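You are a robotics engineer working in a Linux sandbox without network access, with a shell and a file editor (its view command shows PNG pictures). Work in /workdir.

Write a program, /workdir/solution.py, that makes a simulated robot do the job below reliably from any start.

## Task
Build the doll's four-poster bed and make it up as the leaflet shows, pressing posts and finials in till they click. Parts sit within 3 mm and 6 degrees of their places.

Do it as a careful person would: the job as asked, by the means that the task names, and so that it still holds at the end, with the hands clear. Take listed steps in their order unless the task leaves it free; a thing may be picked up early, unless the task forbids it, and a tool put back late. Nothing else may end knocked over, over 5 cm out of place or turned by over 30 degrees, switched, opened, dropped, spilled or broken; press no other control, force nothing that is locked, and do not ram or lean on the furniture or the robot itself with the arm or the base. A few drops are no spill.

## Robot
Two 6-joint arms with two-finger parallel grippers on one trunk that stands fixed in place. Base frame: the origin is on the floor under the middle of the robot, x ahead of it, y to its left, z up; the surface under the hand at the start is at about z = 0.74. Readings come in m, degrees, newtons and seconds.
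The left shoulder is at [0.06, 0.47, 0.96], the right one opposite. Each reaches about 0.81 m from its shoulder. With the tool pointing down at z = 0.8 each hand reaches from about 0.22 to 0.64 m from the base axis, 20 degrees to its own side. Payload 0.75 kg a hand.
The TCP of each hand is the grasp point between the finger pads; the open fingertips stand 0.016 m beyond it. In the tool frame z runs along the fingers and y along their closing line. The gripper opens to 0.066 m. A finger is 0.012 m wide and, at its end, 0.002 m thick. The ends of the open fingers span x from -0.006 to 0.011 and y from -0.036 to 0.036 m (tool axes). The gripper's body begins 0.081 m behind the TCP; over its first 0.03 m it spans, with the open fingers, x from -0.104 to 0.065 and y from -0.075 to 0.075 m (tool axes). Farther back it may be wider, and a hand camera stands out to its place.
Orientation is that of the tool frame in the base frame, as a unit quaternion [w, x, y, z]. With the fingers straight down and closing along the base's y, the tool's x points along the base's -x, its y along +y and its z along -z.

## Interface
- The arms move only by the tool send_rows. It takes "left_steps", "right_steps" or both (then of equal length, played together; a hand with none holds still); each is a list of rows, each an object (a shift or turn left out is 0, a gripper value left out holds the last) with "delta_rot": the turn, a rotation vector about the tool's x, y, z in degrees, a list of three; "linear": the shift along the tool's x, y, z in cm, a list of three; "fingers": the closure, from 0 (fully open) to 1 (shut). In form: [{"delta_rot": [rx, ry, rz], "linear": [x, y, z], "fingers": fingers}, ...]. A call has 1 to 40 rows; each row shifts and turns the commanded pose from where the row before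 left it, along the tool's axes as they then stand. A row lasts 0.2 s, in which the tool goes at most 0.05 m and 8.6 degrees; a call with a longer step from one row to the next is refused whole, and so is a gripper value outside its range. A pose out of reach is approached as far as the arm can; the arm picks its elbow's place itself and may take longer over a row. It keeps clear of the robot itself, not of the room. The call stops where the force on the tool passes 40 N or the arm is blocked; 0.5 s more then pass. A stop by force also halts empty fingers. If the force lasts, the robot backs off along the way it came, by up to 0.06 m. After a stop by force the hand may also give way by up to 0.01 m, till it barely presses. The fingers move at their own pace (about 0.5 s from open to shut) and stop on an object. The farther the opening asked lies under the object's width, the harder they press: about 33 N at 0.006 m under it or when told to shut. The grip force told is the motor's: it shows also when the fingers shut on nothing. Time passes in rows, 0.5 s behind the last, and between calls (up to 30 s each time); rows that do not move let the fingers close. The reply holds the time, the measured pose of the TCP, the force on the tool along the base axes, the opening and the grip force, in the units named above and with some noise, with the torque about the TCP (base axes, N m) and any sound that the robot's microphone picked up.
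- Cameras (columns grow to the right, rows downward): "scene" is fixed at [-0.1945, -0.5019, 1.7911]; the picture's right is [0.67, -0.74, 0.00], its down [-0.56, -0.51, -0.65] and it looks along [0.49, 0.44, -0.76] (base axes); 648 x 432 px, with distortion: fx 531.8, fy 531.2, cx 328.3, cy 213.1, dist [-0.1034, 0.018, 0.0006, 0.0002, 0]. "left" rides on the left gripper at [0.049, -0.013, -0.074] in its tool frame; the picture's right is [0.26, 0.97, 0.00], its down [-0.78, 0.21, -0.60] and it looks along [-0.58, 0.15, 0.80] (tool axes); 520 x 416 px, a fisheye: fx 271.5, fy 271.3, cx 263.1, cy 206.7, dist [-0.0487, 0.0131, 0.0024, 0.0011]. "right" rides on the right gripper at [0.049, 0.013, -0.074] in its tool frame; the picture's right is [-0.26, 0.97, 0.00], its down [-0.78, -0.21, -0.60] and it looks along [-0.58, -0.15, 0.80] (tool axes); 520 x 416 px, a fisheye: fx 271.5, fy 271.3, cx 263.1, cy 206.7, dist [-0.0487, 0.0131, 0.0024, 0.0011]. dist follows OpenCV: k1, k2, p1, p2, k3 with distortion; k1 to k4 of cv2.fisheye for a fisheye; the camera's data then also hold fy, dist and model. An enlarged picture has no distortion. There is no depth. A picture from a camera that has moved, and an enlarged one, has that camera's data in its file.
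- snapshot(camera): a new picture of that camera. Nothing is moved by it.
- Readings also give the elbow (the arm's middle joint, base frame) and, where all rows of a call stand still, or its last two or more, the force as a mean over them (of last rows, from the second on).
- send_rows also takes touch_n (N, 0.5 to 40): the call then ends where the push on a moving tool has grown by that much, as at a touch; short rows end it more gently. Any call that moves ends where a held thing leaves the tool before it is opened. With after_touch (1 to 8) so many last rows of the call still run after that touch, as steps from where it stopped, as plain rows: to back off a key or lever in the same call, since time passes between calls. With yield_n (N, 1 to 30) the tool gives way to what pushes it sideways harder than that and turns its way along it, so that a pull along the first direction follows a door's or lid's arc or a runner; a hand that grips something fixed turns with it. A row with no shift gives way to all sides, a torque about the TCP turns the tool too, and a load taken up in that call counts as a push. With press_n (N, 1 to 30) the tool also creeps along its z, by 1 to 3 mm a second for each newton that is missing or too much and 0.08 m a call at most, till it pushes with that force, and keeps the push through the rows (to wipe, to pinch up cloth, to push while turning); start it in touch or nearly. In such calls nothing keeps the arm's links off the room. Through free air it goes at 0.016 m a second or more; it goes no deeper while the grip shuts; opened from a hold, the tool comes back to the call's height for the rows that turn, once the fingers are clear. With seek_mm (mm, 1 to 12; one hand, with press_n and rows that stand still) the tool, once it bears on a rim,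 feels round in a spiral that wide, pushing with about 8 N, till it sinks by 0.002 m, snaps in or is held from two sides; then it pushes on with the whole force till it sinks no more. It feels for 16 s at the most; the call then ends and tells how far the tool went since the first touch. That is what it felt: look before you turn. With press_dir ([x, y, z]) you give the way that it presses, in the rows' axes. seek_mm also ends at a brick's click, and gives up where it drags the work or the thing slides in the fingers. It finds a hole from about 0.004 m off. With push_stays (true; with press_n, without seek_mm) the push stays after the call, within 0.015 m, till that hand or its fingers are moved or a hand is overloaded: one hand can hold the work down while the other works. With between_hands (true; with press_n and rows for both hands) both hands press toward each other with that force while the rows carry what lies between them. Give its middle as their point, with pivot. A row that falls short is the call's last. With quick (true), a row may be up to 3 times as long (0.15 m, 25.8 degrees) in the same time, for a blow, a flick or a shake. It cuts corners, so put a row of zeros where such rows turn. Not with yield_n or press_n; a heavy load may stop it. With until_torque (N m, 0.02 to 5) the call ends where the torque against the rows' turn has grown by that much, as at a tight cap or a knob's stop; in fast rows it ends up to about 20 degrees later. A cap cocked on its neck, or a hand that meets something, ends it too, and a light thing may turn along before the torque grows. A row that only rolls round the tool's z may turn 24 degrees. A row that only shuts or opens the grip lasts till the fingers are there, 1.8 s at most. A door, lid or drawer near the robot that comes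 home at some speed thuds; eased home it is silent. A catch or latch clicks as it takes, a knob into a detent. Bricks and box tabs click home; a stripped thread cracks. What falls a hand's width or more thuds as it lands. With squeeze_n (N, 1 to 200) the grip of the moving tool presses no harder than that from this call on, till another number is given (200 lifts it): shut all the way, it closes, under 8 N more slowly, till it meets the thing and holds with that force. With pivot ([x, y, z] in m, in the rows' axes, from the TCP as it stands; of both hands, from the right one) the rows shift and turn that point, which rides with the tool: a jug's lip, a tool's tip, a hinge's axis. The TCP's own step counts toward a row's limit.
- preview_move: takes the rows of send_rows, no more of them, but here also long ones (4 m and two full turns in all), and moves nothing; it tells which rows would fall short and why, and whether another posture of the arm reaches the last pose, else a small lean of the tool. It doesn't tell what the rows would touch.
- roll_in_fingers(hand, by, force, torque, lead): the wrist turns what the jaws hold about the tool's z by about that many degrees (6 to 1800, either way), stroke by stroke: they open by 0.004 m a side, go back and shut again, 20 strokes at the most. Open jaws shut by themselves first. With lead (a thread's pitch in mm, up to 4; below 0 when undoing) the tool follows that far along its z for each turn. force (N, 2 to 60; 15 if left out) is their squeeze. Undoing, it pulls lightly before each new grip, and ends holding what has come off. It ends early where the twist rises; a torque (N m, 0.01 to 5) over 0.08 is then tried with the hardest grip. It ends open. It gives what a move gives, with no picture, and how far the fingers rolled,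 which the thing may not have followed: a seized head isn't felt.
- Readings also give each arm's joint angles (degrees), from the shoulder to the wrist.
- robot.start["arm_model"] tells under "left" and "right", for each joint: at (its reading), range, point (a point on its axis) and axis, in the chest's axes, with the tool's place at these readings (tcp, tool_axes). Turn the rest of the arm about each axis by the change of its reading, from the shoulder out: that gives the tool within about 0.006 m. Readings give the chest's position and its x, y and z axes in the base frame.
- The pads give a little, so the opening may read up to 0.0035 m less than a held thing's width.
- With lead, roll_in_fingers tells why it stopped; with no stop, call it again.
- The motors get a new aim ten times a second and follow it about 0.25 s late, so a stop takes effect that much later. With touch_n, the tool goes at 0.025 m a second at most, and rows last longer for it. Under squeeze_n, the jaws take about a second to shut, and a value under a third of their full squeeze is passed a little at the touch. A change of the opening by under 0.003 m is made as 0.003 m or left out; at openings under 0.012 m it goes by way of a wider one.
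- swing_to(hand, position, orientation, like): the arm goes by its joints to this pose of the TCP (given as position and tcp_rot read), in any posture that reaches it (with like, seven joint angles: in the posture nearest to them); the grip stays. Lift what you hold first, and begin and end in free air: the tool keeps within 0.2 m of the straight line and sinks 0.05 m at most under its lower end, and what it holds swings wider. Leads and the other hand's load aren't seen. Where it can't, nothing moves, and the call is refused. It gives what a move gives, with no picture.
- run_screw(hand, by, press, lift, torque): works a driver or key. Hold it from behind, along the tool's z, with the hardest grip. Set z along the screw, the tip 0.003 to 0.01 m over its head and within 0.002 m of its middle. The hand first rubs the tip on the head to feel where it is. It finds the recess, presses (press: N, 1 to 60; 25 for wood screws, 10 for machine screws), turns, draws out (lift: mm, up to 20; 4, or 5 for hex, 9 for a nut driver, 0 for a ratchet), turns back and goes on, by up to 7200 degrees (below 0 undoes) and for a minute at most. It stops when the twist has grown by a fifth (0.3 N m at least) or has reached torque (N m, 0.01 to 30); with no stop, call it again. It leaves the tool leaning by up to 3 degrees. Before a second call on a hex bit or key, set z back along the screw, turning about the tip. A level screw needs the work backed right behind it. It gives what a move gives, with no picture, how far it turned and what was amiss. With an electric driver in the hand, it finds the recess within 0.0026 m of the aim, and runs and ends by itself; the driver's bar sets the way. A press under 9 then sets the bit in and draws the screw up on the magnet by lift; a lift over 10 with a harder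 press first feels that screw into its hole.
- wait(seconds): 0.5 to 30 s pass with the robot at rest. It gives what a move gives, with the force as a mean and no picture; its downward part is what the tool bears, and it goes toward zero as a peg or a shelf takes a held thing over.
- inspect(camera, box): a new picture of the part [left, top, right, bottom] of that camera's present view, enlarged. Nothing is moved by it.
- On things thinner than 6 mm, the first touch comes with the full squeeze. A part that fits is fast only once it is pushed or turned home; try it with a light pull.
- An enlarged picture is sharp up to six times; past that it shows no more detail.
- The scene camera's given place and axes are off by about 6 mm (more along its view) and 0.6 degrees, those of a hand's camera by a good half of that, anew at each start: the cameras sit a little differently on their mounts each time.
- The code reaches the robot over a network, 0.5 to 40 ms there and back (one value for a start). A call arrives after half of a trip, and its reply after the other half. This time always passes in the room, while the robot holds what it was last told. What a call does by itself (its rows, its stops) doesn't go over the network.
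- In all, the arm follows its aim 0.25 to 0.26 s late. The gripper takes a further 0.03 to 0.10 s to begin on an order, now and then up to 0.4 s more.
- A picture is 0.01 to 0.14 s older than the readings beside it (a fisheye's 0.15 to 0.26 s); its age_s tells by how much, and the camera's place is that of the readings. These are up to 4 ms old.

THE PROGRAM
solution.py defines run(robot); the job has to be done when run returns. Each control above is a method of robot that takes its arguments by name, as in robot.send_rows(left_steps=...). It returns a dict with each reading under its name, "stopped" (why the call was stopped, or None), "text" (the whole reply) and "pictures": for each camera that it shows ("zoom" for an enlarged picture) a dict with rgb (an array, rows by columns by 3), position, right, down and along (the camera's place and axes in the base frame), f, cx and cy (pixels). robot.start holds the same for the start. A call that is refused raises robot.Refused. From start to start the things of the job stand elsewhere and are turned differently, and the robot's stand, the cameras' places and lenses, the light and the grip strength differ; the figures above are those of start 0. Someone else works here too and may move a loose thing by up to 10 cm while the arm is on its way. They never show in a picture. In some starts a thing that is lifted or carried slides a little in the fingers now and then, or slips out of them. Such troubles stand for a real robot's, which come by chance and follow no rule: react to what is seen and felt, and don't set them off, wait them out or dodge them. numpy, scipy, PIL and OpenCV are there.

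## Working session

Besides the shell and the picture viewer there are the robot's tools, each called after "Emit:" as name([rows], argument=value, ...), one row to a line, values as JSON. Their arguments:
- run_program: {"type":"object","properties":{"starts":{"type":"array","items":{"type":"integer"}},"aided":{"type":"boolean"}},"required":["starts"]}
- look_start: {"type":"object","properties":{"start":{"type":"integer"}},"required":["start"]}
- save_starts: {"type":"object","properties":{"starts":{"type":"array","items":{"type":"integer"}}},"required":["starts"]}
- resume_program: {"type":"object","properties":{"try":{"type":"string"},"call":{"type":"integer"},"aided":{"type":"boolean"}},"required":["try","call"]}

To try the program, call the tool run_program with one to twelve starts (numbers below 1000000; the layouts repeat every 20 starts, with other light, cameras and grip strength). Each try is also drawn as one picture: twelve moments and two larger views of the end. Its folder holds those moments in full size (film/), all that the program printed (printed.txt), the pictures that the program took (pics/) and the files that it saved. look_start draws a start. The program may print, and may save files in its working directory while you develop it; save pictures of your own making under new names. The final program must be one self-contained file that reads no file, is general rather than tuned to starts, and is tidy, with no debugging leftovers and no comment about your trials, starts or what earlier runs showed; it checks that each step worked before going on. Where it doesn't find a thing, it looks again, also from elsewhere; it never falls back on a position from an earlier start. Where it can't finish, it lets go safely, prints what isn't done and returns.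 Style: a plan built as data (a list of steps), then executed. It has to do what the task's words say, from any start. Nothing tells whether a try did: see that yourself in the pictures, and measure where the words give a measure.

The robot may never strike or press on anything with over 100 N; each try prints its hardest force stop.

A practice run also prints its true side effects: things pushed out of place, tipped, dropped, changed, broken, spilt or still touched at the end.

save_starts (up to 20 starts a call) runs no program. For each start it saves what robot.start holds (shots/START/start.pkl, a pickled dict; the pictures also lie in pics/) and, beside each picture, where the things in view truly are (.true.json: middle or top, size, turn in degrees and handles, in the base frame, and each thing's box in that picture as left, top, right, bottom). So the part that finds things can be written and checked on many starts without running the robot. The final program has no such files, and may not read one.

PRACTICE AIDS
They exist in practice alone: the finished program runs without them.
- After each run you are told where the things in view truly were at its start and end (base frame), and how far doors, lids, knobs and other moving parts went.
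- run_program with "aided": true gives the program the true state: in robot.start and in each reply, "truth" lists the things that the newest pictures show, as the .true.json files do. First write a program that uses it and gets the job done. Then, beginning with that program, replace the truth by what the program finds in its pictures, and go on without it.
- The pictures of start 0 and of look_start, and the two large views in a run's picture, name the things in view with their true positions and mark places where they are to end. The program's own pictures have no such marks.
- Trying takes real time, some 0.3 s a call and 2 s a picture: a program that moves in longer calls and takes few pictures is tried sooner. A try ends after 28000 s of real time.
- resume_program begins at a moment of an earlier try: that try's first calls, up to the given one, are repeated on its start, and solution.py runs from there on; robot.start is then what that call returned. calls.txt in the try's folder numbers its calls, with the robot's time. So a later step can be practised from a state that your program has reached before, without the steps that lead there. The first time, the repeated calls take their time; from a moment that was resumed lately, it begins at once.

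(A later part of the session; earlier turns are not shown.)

```bash
cd /workdir; cmp solution.py dev/solution_038.py && echo same; wc -l solution.py src/*; ls runs | tail -15; cat runs/038_start153/printed.txt
```

```text
same
  2441 solution.py
    76 src/a_math.py
   139 src/b_solid.py
   117 src/c_model.py
   233 src/d_vision.py
   103 src/e_kin.py
   307 src/f_arm.py
   345 src/g_find.py
   298 src/h_room.py
     7 src/header.txt
   328 src/i_plan.py
   283 src/j_work.py
   225 src/k_job.py
  4902 total
036_start136
036_start138
037_start133
038_start148
038_start149
038_start150
038_start151
038_start152
038_start153
038_start154
038_start155
038_start156
038_start157
038_start158
038_start159
Trouble: the headboard is not in the fingers.
Trouble: the mattress is not where it was.
Trouble: the left hand does not get where it should.
Trouble: the mattress is not where it was.
Trouble: the left hand does not get where it should.
Trouble: the left hand does not get where it should.
Trouble: the left hand does not get where it should.
Trouble: the left hand does not get where it should.
Trouble: the left hand does not get where it should.
Trouble: the left hand does not get where it should.
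Trouble: the left hand does not get where it should.
Not done: mattress, pillow, quilt, post, post, post, post, canopy, finial, finial, finial, finial.
```

View /workdir/runs/038_start153/film.png

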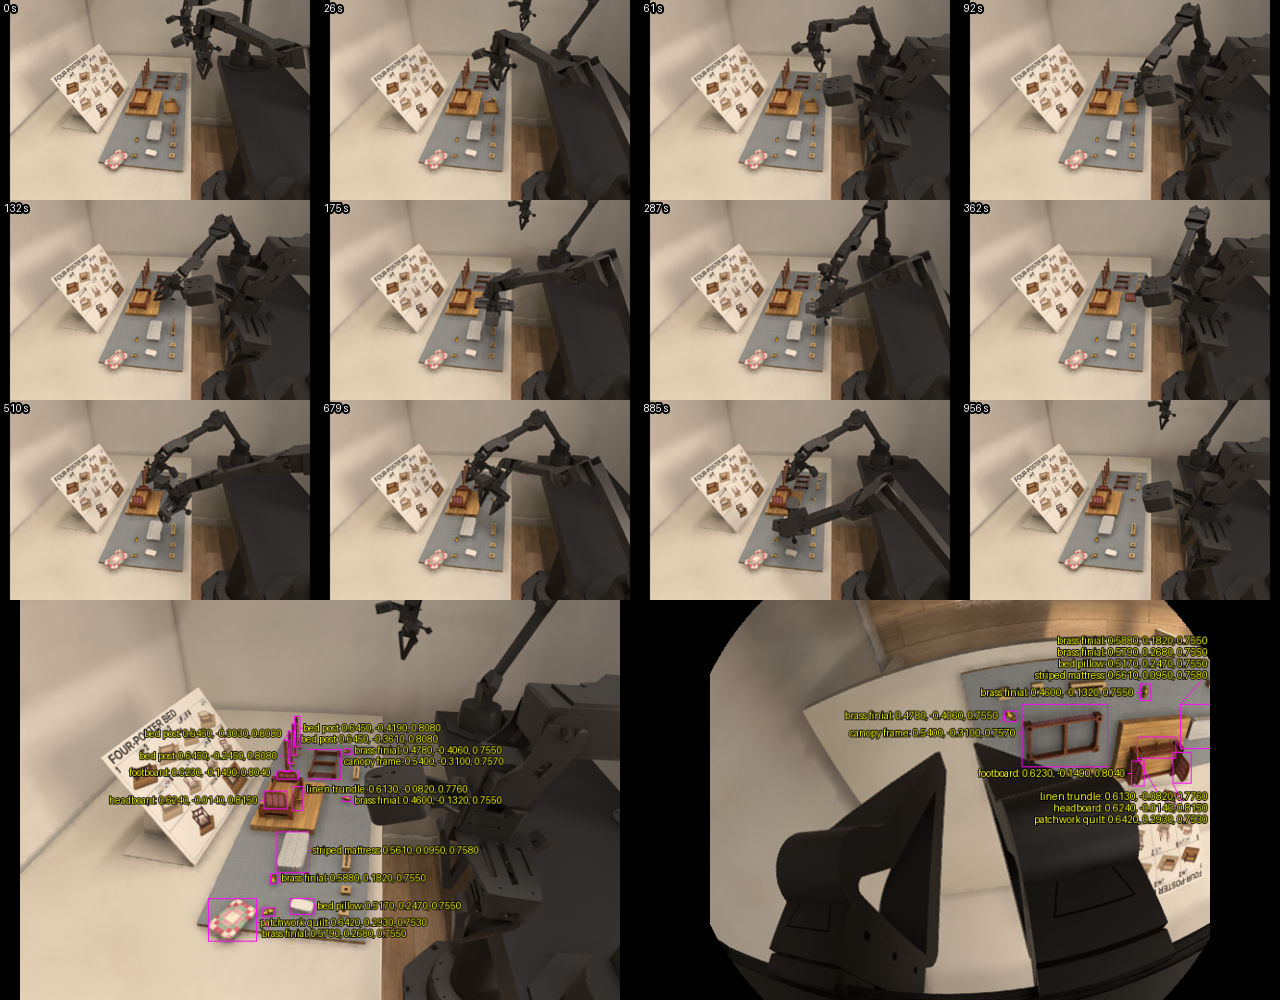

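```bash
cd /workdir; cat src/j_work.py src/k_job.py
```

```text
# ---------------------------------------------------------------- taking and leaving parts
TILES = [np.array([x, y * side, 0]) for side in (1, -1) for x, y in [(0.09, 0.12), (-0.1, 0.1), (-0.1, 0.32), (0.09, 0.32)]]
LEVELS = np.array([0, FLOOR_Z, 46, 64]) * MM  # the mat, the plate, the bed's frame, the bedding
LOOSE = ("trundle", "canopy", "quilt", "mattress", "pillow", "finial", "finial", "finial", "finial")
GENTLY, FIRMLY = 6, 200
# Within these leeways a part needs only to be pushed home.
LEEWAYS = {"trundle": ((80, 8, 4), 8), "post": ((9, 9, 12), 8), "finial": ((4, 4, 7), 12)}
# A slot, or the rails, keep these parts near enough to their places once they are down in them.
CONFINED = {"headboard": ((3, 5, 3.5), 8), "footboard": ((3, 5, 3.5), 8), "mattress": ((4.5, 4.5, 2.8), 7)}
ATTEMPTS = 10


def at(x, y, z, yaw=0):
    return frame(np.array([x, y, z]) * MM, turn(Z, yaw))


def apart(part, A, B):
    """How far two poses of a part lie apart, in mm and degrees; a round one's turn about its axis does not count."""
    turned_by = angle(A[:3, 2], B[:3, 2]) if part.kind in ROUND else np.degrees(norm(gap(A, B)[3:]))
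    return norm(apply(A, part.middle) - apply(B, part.middle)) / MM, turned_by


def endings(kind, place):
    """The poses in which a part may be let go, with their costs.

    The trundle is left with its nose just under the bed; a soft part may still lean on its near edge,
    and the mattress hangs a little above the deck, as the fingers must keep over the rails.
    """
    if kind == "trundle":
        return [(shifted(place, -56 * MM * place[:3, 0]), 0)]
    if kind not in SOFT:
        return [(pose, 0) for pose in alike(kind, place)]
    edge, poses = apply(place, SHAPES[kind][0].points[:, 0].min() * X), []
    for pose, tilt in itertools.product(alike(kind, place), range(0, 29, 4)):
        lift = 2.5 + tilt / 6 if kind == "mattress" else 1
        poses.append((frame(edge + lift * MM * Z, turn(place[:3, 1], -tilt)) @ shifted(pose, -edge), tilt / 10))
    return poses


class Hands(Room):
    setbacks = 0

    def persist(self, action, *arguments, attempts=ATTEMPTS):
        """Carry out an action, going at it anew after each trouble; tells whether it is done."""
        for arm in self.arms:
            arm.shunned, arm.clicked = [], False
        for self.setbacks in range(attempts):
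            try:
                action(*arguments)
                return True
            except Trouble as trouble:
                print(f"Trouble: {trouble}.")
                note("TROUBLE", str(trouble))
                for arm in self.arms:
                    arm.shunned += [] if arm.goal is None else [arm.goal]
                self.shove(1.5)
                self.withdraw()
        return False

    def survey(self):
        """Get to know the arms and the cameras, and look over the whole board; tells whether both arms can work."""
        loose = [Part(kind) for kind in LOOSE]
        self.parts = [*(Part("post", at(x, y, 0), 1) for x, y in POST_HOLDERS),
                      *(Part(kind, at(x, y, 0), 1) for kind, (x, y) in PANEL_HOLDERS.items()), *loose]
        if not all(self.persist(arm.follow, [PARKED]) for arm in self.arms):
            return False
        for arm in self.arms:
            if not self.persist(self.calibrate, arm):
                return False
            for tile in TILES:
                if tile[1] * arm.side > 0:
                    self.persist(self.scan, tile, [part for part in loose if part.merit < SURE], attempts=2)
            self.persist(self.park, arm)
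        return True

    def examine(self, part, first=True):
        """Look at a part that lies or stands free, from two sides, and find just how it lies; tells whether it is there."""
        arm, centre, marks, views = self.arm_for(part.centre), part.centre, part.marks, []
        for _ in range(2):
            self.close_in(arm, marks, 48, across=centre - views[0].origin if views else None)
            views.append(self.take(arm, arm.close_up(marks, 25)).held_still(arm.bodies))
        part.merit = pin_down(views, self.things(), part)
        note("examined", float(part.merit), part)
        if first and GLIMPSED < part.merit < PLAIN and norm(part.centre - centre) > 8 * MM:
            return self.examine(part, False)
        return part.merit > SEEN

    def sightings(self, part, place):
        """Poses in which a lost part may lie: where it came from or was going, then what shows round there and all over the board.

        Faint finds wait till the whole board has been seen; then it is looked over from other sides.
        """
        spots, phantoms = [*TILES, BED_X * MM * X], []
        if part.trace is not None:
            yield from (pose for pose in (part.home, self.bed.pose @ place) if norm((apply(pose, part.middle) - part.trace)[:2]) < 15 * MM)
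            spots = [part.trace, *sorted(spots, key=lambda spot: norm(spot - part.trace))]
        for bearing in (None, Y, -Y):
            finds = [Part(part.kind) for _ in spots]
            for spot, found in zip(spots, finds):
                levels = LEVELS if norm(spot - self.bed.centre) < 0.2 else LEVELS[:1]
                view = self.scan(spot, [found], 0.1, levels, phantoms, bearing=bearing)
                strange = [] if part.kind in SOFT else blotches(view, self.bodies() + phantoms, part)[:1]
                for pose in [found.pose, *strange] if found.merit > 0.3 else strange:
                    phantoms.append(Part(part.kind, pose))
                    yield pose
            for found in sorted((found for found in finds if 0 < found.merit <= 0.3), key=lambda found: -found.merit)[:3]:
                yield found.pose

    def find(self, part, place):
        """Make sure of a part where it was last seen, or else search for it."""
        if part.merit:
            if self.examine(part):
                return
            part.lose()
        for part.local in self.sightings(part, place):
            if self.examine(part):
                return
            part.local, part.merit = AWAY, 0
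        raise Trouble(f"the {part.kind} is nowhere to be seen")

    def take_up(self, part, way):
        arm, grip = way.arm, inv(way.start) @ way.take
        part.local = part.home = way.start
        arm.grip(room_to_open(arm, way.take, way.width, self.obstacles(part)))
        self.travel(arm, arm.offsets.joints(way.take @ frame(-STAND_OFF * Z)), [arm.offsets.joints(way.take)])
        around = apply(way.take, PADS) + 0.03 * np.r_[np.eye(3), -np.eye(3)]
        for back, marks in ((14 * MM, np.r_[around, part.marks]), (0, around)):
            seen = self.look([arm], marks, part)
            note("seen", seen, part)
            if seen < (LIKELY if back and not self.setbacks else GLIMPSED):
                raise Trouble(f"the {part.kind} is not where it was")
            arm.move(part.pose @ grip @ frame(-back * Z))
        miss = arm.settle(part.pose @ grip, TIP, 0.02, 1.0 * MM, tries=3)
        arm.grip(0, GENTLY if part.kind in SOFT else FIRMLY)
        note("gripped", miss, arm.opening, way.width)
        if not max(way.width - 5 * MM, 0.3 * way.width) < arm.opening < way.width + 3 * MM:
            raise Trouble(f"the {part.kind} is not in the fingers")
        part.local, part.parent = inv(arm.pose) @ part.pose, arm.tool
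        part.local = shifted(part.local, -apply(part.local @ grip, PADS)[1] * Y)
        arm.held, arm.hold, arm.hold_opening = part, part.local, arm.opening
        arm.trusted, arm.clicked = True, False
        arm.rise(25 * MM)
        self.look_in_hand([arm], part.marks)

    def look_in_hand(self, arms, marks):
        """See how the part lies in the first arm's fingers, where it may have slid.

        One that has slid, and a finial, which is easily caught askew, is trusted only if it shows clearly.
        """
        arm, part = arms[0], arms[0].held
        part.doubt = part.unsure((1.5, 0.4, 1.5), (3, 6, 1.5))
        slides = [frame(PADS + slide, turn(Y, degrees)) @ shifted(part.local, -PADS)
                  for slide in 6 * MM * np.array([0 * X, X, -X, Z]) for degrees in (0, -14, 14, -30, 30)]
        seen = self.look(arms, marks, part, ROUGHLY[1:], slides)
        note("in hand", seen, part, self.bed)
        off, turned_by = apart(part, arm.hold, part.local)
        slid = off > 5 or turned_by > 8
        if seen < (CLEAR if (slid or part.kind == "finial") and self.setbacks < 4 else GLIMPSED):
            part.local, arm.trusted = arm.hold, False
            raise Trouble(f"the {part.kind} does not show well in the fingers")
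        if slid:
            arm.hold = part.local
            raise Trouble(f"the {part.kind} has slid in the fingers")

    def hover(self, arm, pose, then):
        """Carry the held part to this pose, on its way to that one."""
        tool = inv(arm.held.local)
        self.travel(arm, arm.offsets.joints(pose @ tool), [arm.offsets.joints(then @ tool)])

    def bring(self, arm, pose, step=4 * MM):
        """Move the held part straight to this pose; it may touch things on the way."""
        arm.move(pose @ inv(arm.held.local), step, free=False)
        note("brought", fmt(gap(pose, arm.held.pose)), force(arm))

    def watch(self, arm, marks, beside):
        """Bring the other arm's camera to see these points, from another side than the camera of the arm `beside` does."""
        self.close_in(arm.other, marks, 35, across=marks.mean(0) - beside.camera.pose[:3, 3], alone=True)

    def let_go(self, arm):
        """Open the fingers and draw them back."""
        opening = arm.opening + 6 * MM
        if arm.held:
            part = arm.release()
            part.doubt = part.unsure(2, 3)
            opening = room_to_open(arm, shifted(arm.pose, MM * Z), arm.opening, self.obstacles(part)) or opening
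        arm.grip(opening)
        arm.move(arm.pose @ frame(-STAND_OFF * Z), free=False)

    def nudge(self, part, way, outcome):
        """Push a part along the mat with the shut fingertips."""
        arm = way.arm
        arm.grip(0)
        self.travel(arm, arm.offsets.joints(way.take @ frame(-STAND_OFF * Z)), [arm.offsets.joints(way.leave)])
        if self.look([arm], part.marks, part) < GLIMPSED:
            raise Trouble(f"the {part.kind} is not where it was")
        arm.move(way.take)
        arm.settle(way.take, TIP, 0.01, 1.0 * MM, tries=2)
        arm.move(way.leave, 3 * MM, free=False)
        part.local = outcome
        part.lose()
        arm.move(shifted(way.leave, 0.02 * Z - 4 * MM * way.goal[:3, 0]) @ frame(-STAND_OFF * Z), free=False)

    def set_down(self, arm, pose):
        self.hover(arm, shifted(pose, 15 * MM * Z), pose)
        with contextlib.suppress(Trouble):
            self.look_in_hand([arm], arm.held.marks)
        if arm.held:
            self.bring(arm, shifted(pose, -0.5 * MM * Z))
            self.let_go(arm)

    def put_aside(self, arm):
        """Lay the held part on the bare mat, as flat as the present grip allows."""
        part, goals = arm.held, []
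        for (pose, cost), tilt in itertools.product(lay_bys(self, part), range(-75, 76, 15)):
            middle = apply(pose, part.middle)
            pose = frame(middle, turn(pose[:3, 1], tilt)) @ shifted(pose, -middle)
            pose = shifted(pose, -apply(pose, part.corners)[:, 2].min() * Z)
            goals += [(pose @ frame(R=turn(Z, spin)), cost + abs(tilt) / 15) for spin in KINDS[part.kind].spins]
        way = leaving(self, arm, goals)
        if way is None:
            raise Trouble(f"there is no room to put the {part.kind} down")
        part.home = way.goal
        self.set_down(arm, way.goal)
        if part.merit:
            part.lose()

    def sits(self, part, place, leeway=None):
        """Whether a part lies at its place on the bed, within a leeway along the three axes (mm) and of turn (degrees).

        If none is given, it is a narrow one that widens with each setback, towards what the leaflet allows.
        """
        goal = self.bed.pose @ self.nearest(part, place)
        near = min(2 + 0.3 * self.setbacks, 2.9)
        mm, degrees = leeway or CONFINED.get(part.kind, ((near, near, 3.5), 2 * near))
        return norm((part.centre - apply(goal, part.middle)) / mm) < MM and apart(part, goal, part.pose)[1] < degrees

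    def nearest(self, part, place):
        """Of the ways in which a part can lie at its place, the one that it is turned least from."""
        return min(alike(part.kind, place), key=lambda pose: apart(part, self.bed.pose @ pose, part.pose)[1])

    def fetch(self, part, place):
        """Take up a part so that it can go to this place on the bed, unless it is there already.

        Gives the arm, and the pose on the bed in which that is to let it go.
        """
        for arm in self.arms:
            if arm.held:
                way = arm.trusted and self.setbacks % 3 and leaving(self, arm, endings(part.kind, self.bed.pose @ place))
                if way:
                    return arm, inv(self.bed.pose) @ way.goal
                self.put_aside(arm)
        for _ in range(4):
            self.find(part, place)
            if self.sits(part, place, LEEWAYS.get(part.kind)):
                return None
            way, final = plan(self, part, endings(part.kind, self.bed.pose @ place))
            push = nudging(self, part, way is None)
            if push:
                note("nudge", push[0].arm.hand, float(push[0].cost), fmt(gap(part.pose, push[1])), fmt(gap(push[0].take, push[0].leave)))
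                self.nudge(part, *push)
                continue
            if way is None:
                raise Trouble(f"no grip brings the {part.kind} to its place")
            note("plan", way.arm.hand, float(way.cost), final, round(angle(way.take[:3, 2], -Z)), round(angle(way.leave[:3, 2], -Z)))
            ending = inv(self.bed.pose) @ way.goal
            self.take_up(part, way)
            if final:
                return way.arm, ending
            self.set_down(way.arm, way.goal)
        raise Trouble(f"the {part.kind} cannot be taken the right way")

    def withdraw(self):
        """Get the hands off whatever they may touch; a part that has clicked home is let go."""
        for arm in self.arms:
            with contextlib.suppress(Trouble):
                if not Obstacles(self.things()).clear(arm.figure(arm.q), 6 * MM):
                    arm.relax()
                    if arm.held and not arm.clicked:
                        arm.rise(20 * MM)
                    else:
                        self.let_go(arm)


# ---------------------------------------------------------------- the job
# For parts that go into an opening: its depth, points round it, the part's size there, and the miss allowed; all in mm.
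Fit = collections.namedtuple("Fit", "depth marks size within")
SLOT = Fit(11.2, list(itertools.product([0], (-30, 30), (11, 30))), 27, 0.45)
FITS = {
    "headboard": SLOT,
    "footboard": SLOT,
    "post": Fit(10.6, list(itertools.product((-9, 9), (-9, 9), (10, 35))), 15, 0.7),
    "canopy": Fit(7.7, list(itertools.product((-36, 36), (-68, 68), (-5, 25))), 70, 0.9),
    "finial": Fit(7.8, list(itertools.product((-9, 9), (-9, 9), (7, 35))), 15, 0.7),
}
EDGE = np.array([-4.8, 0, 7]) * MM
PRESSES = (8, 13, 18, 24, 30, 35, 40)


class Job(Hands):
    def on_bed(self, place, above=0.0):
        return shifted(self.bed.pose @ place, above * Z)

    def approach(self, arm, place, above, marks):
        """Carry the held part to a little over its place, and have the other camera look on."""
        self.hover(arm, self.on_bed(place, above + 12 * MM), self.on_bed(place))
        self.watch(arm, marks, arm)
        self.look_in_hand([arm, arm.other], np.r_[marks, marks + 12 * MM * Z])

    def align(self, arm, place, above, marks, size, within):
        """Hold the part's origin so far above its place, as both cameras see it; a turn counts as the shift at this size."""
        part, weights = arm.held, np.array([1, 1, 0.4, size, size, size])
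        for _ in range(4):
            arm.settle(self.on_bed(place, above) @ inv(part.local), part.local[:3, 3], size, 0.7 * within)
            before = inv(self.bed.pose) @ part.pose
            part.doubt = part.doubt + part.unsure(0.3, 0.5)
            seen = self.look([arm, arm.other], marks, part)
            after = inv(self.bed.pose) @ part.pose
            note("align", seen, fmt(gap(self.on_bed(place, above), part.pose)), "changed", fmt(gap(before, after)), part, self.bed)
            if seen < GLIMPSED:
                raise Trouble(f"the {part.kind} does not show over its place")
            if norm(weights * gap(before, after)) < within:
                return

    def insert(self, arm, place):
        """Lower the held part into its opening, aiming anew where it lands on the rim; a round one slides down once let go."""
        part = arm.held
        depth, marks, size, within = (np.multiply(value, MM) for value in FITS[part.kind])
        marks = apply(self.on_bed(place), marks)
        self.approach(arm, place, depth, marks)
        self.bring(arm, self.on_bed(place, depth + 3 * MM))
        for attempt in range(8):
            if attempt % 2 == 0:
                if attempt:
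                    self.look([arm, arm.other], marks, part)
                    self.watch(arm, marks, arm.other)
                self.align(arm, place, depth + 2 * MM, marks, size, within)
            miss = arm.settle(self.on_bed(place, depth + 1.5 * MM) @ inv(part.local), part.local[:3, 3], size, within)
            note("settled", miss, fmt(gap(self.on_bed(place, depth), part.pose)))
            self.bring(arm, self.on_bed(place, depth - 5.5 * MM), 2 * MM)
            self.shove(0.5)
            part.doubt = part.doubt + part.unsure(1, 2)
            if self.height(part, place) < depth - 3 * MM:
                seen = self.look([arm, arm.other], marks, part)
                note("entered?", seen, fmt(gap(self.on_bed(place, depth), part.pose)), part, self.bed)
                if self.height(part, place) < depth - 2.5 * MM:
                    self.bring(arm, shifted(part.pose, -(self.height(part, place) + 1.5 * MM) * Z), 3 * MM)
                    arm.relax()
                    self.let_go(arm)
                    if part.kind in ROUND:
                        part.local, part.doubt = self.on_bed(place, MM), part.unsure((1, 1, 2), 2)
                    return
            self.bring(arm, self.on_bed(place, depth + 2.5 * MM))
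        raise Trouble(f"the {part.kind} does not go in")

    def height(self, part, place):
        return part.pose[2, 3] - self.on_bed(place)[2, 3]

    def lay_on(self, arm, place):
        """Lay a soft part down; the mattress is aimed from above the rails that it goes between."""
        part, marks = arm.held, Part(arm.held.kind, self.on_bed(place)).marks
        rails = 6 * MM if part.kind == "mattress" else 0
        self.approach(arm, place, rails + 3 * MM, marks)
        self.align(arm, place, rails + 3 * MM, marks, 0.03, 1.0 * MM)
        miss = arm.settle(self.on_bed(place, rails + 0.5 * MM) @ inv(part.local), part.local[:3, 3], 0.03, 0.7 * MM)
        note("settled", miss, fmt(gap(self.on_bed(place), part.pose)))
        if rails:
            self.bring(arm, self.on_bed(place, -MM))
        self.let_go(arm)

    def set_before(self, arm, place):
        """Put the trundle on the plate, and its nose under the bed."""
        part, before = arm.held, shifted(place, -18 * MM * X)
        self.hover(arm, self.on_bed(before, 12 * MM), self.on_bed(place))
        self.look_in_hand([arm], np.r_[part.marks, apply(self.on_bed(shifted(place, 0.05 * X)), part.corners)])
        self.bring(arm, self.on_bed(before, 3 * MM))
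        arm.settle(self.on_bed(before, 2.5 * MM) @ inv(part.local), part.local[:3, 3], 0.05, 1.2 * MM, 3)
        self.bring(arm, self.on_bed(place, 0.5 * MM))
        self.let_go(arm)

    def push_under(self, part, place):
        """Push the trundle home with the fingertips, one on each side of its knob."""
        hands = [pose for pose, _, _ in pinches([(0, 0, 9.3)], Y, 10, range(-60, 1, 10), floor=6)]
        front = part.solids[0].points
        poses = [shifted(pose, front[:, 0].min() * X) for pose in fingertip_stances(hands, 0.035, front[:, 2].max())]
        grips = stances(poses, 0.035, np.zeros(len(poses)))
        way = cheapest([[Stations(self, arm, part, [pose], 0, grips) for pose in (part.pose, self.on_bed(place))]
                        for arm in self.arms], grips)
        if way is None:
            raise Trouble("no hand can push the trundle")
        arm, stance = way.arm, inv(way.start) @ way.take
        arm.grip(way.width)
        self.travel(arm, arm.offsets.joints(part.pose @ shifted(stance, 4 * MM * (Z - X))), [arm.offsets.joints(way.leave)])
        self.make_sure(arm, part)
        arm.move(part.pose @ shifted(stance, -2 * MM * X))
        for short in np.array([25, 5, 0]) * MM:
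            if (inv(self.on_bed(place)) @ part.pose)[0, 3] < -short - 0.7 * MM:
                stop = self.on_bed(shifted(place, -short * X))
                arm.move(stop @ stance, 5 * MM, free=False)
                part.local, part.doubt = stop, part.unsure((2, 2, 0.1), (0.1, 0.1, 2))
                self.shove(1)
                self.make_sure(arm, part)
                note("pushed", short, fmt(gap(stop @ stance, arm.pose)), fmt(gap(stop, part.pose)), part, self.bed)
                stance = shifted(stance, np.clip((inv(part.pose) @ arm.pose - stance)[0, 3], -2 * MM, 2 * MM) * X)
        arm.move(shifted(arm.pose, -15 * MM * X) @ frame(-20 * MM * Z), free=False)
        self.check(part, place)

    def press_home(self, part, place):
        """Bear on the top of a part that stands in its hole, with the lower edge of the shut fingers, till it clicks."""
        if not any(arm.clicked for arm in self.arms):
            top, tilts = part.corners[:, 2].max() * Z, np.array([70, 64, 76, 58, 82])
            poses = [frame(top, turn(Y, 180 - tilt) @ turn(Z, 180)) @ frame(-EDGE) for tilt in tilts]
            way = station(self, self.arms, part, endings(part.kind, self.on_bed(place)), stances(poses, 0, abs(tilts - 70) / 20))
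            if way is None:
                raise Trouble(f"no hand can press on the {part.kind}")
            arm = way.arm
            note("press plan", arm.hand, float(way.cost), round(angle(way.take[:3, 2], -Z)))
            arm.grip(0, FIRMLY)
            self.travel(arm, arm.offsets.joints(shifted(way.take, 15 * MM * Z)), [arm.offsets.joints(way.take)])
            with contextlib.suppress(Trouble):
                self.watch(arm, np.r_[part.marks, [apply(arm.pose, EDGE)]], arm)
            around = apply(part.pose, top) + 0.04 * np.r_[np.eye(3), -np.eye(3)]
            seen = self.look([arm, arm.other], np.r_[part.marks, around], part, ROUGHLY[2:])
            note("there", seen, part, self.bed)
            stance = shifted(way.take, apply(part.pose, top) - apply(way.take, EDGE))
            arm.move(shifted(stance, 3 * MM * Z), 3 * MM)
            miss = arm.settle(shifted(stance, 2.5 * MM * Z), EDGE, 0.01, 1.3 * MM, 3)
            note("over top", miss)
            for newtons in PRESSES:
                if not arm.clicked and apply(arm.pose, EDGE)[2] > apply(stance, EDGE)[2] - 8 * MM:
                    arm.press(stance, EDGE, -newtons * Z)
                    note("pressed", newtons, fmt(gap(stance @ frame(EDGE), arm.pose @ frame(EDGE))), force(arm), arm.opening, part)
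            arm.relax()
            arm.move(shifted(stance, 15 * MM * Z), free=False)
            self.shove(1.5)
            if not arm.clicked:
                part.begun = False
                raise Trouble(f"the {part.kind} did not click")
        part.local = place

    def make_sure(self, arm, part):
        """See that a part which was let go is still there."""
        seen = self.look([arm], part.marks, part, ROUGHLY[2:])
        note("there", seen, part, self.bed)
        if seen < GLIMPSED:
            part.begun = False
            raise Trouble(f"the {part.kind} is not where it was left")

    def check(self, part, place):
        """Make sure that a part which was let go sits in its place."""
        self.shove(1)
        goal = self.nearest(part, place)
        part.local = self.on_bed(goal)
        part.doubt = part.unsure((2, 2, 0.3), (0.3, 0.3, 3)) if part.kind == "trundle" else part.unsure(2, 3)
        seen = self.look(self.arms, part.marks, part, ROUGHLY[2:])
        note("check", seen, fmt(gap(self.on_bed(goal), part.pose)), part, self.bed)
        if seen < GLIMPSED or not self.sits(part, place):
            part.begun = False
            raise Trouble(f"the {part.kind} does not sit right")
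        level = [1, 1, 0, 0, 0, 1] if part.kind in ("trundle", *SOFT) else 0
        part.local = nudged(goal, gap(goal, inv(self.bed.pose) @ part.pose) * level)

    def install(self, step, part):
        """Bring a part to its place, unless it is there already, and see that it sits."""
        taken = not part.begun and self.fetch(part, step.place)
        if taken:
            step.put(self, *taken)
        part.begun = True
        step.finish(self, part, step.place)
        part.parent, part.placed, part.merit = self.bed, True, 1

    def do(self, step):
        """Carry out a step of the plan with the part that is known best; tells whether it is done."""
        part = max((part for part in self.parts if part.kind == step.kind and not part.placed), key=lambda part: part.merit)
        return self.persist(self.install, step, part)

    def wind_up(self):
        """Put down what is still held, and take the hands away."""
        for arm in self.arms:
            with contextlib.suppress(Trouble):
                if arm.held:
                    self.put_aside(arm)
        self.withdraw()
        for arm in 2 * self.arms:
            with contextlib.suppress(Trouble):
                self.park(arm)


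Step = collections.namedtuple("Step", "kind place put finish")
PLAN = [
    Step("trundle", at(63.4, 0, FLOOR_Z), Job.set_before, Job.push_under),
    Step("headboard", at(BED_X, 68, 38, 90), Job.insert, Job.check),
    Step("footboard", at(BED_X, -68, 38, 90), Job.insert, Job.check),
    Step("mattress", at(BED_X, 0, DECK_Z), Job.lay_on, Job.check),
    Step("pillow", at(BED_X, 44.3, 57), Job.lay_on, Job.check),
    Step("quilt", at(BED_X, -16.3, 57), Job.lay_on, Job.check),
    *(Step("post", at(x, y, 39.4), Job.insert, Job.press_home) for x, y in SOCKETS),
    Step("canopy", at(BED_X, 0, 149.2), Job.insert, Job.check),
    *(Step("finial", at(x, y, 158.4), Job.insert, Job.press_home) for x, y in SOCKETS),
]


def run(robot):
    job = Job(robot)
    undone = list(itertools.dropwhile(job.do, PLAN)) if job.survey() else PLAN
    job.wind_up()
    print(f"Not done: {', '.join(step.kind for step in undone)}." if undone else "The bed is built and made up.")
```

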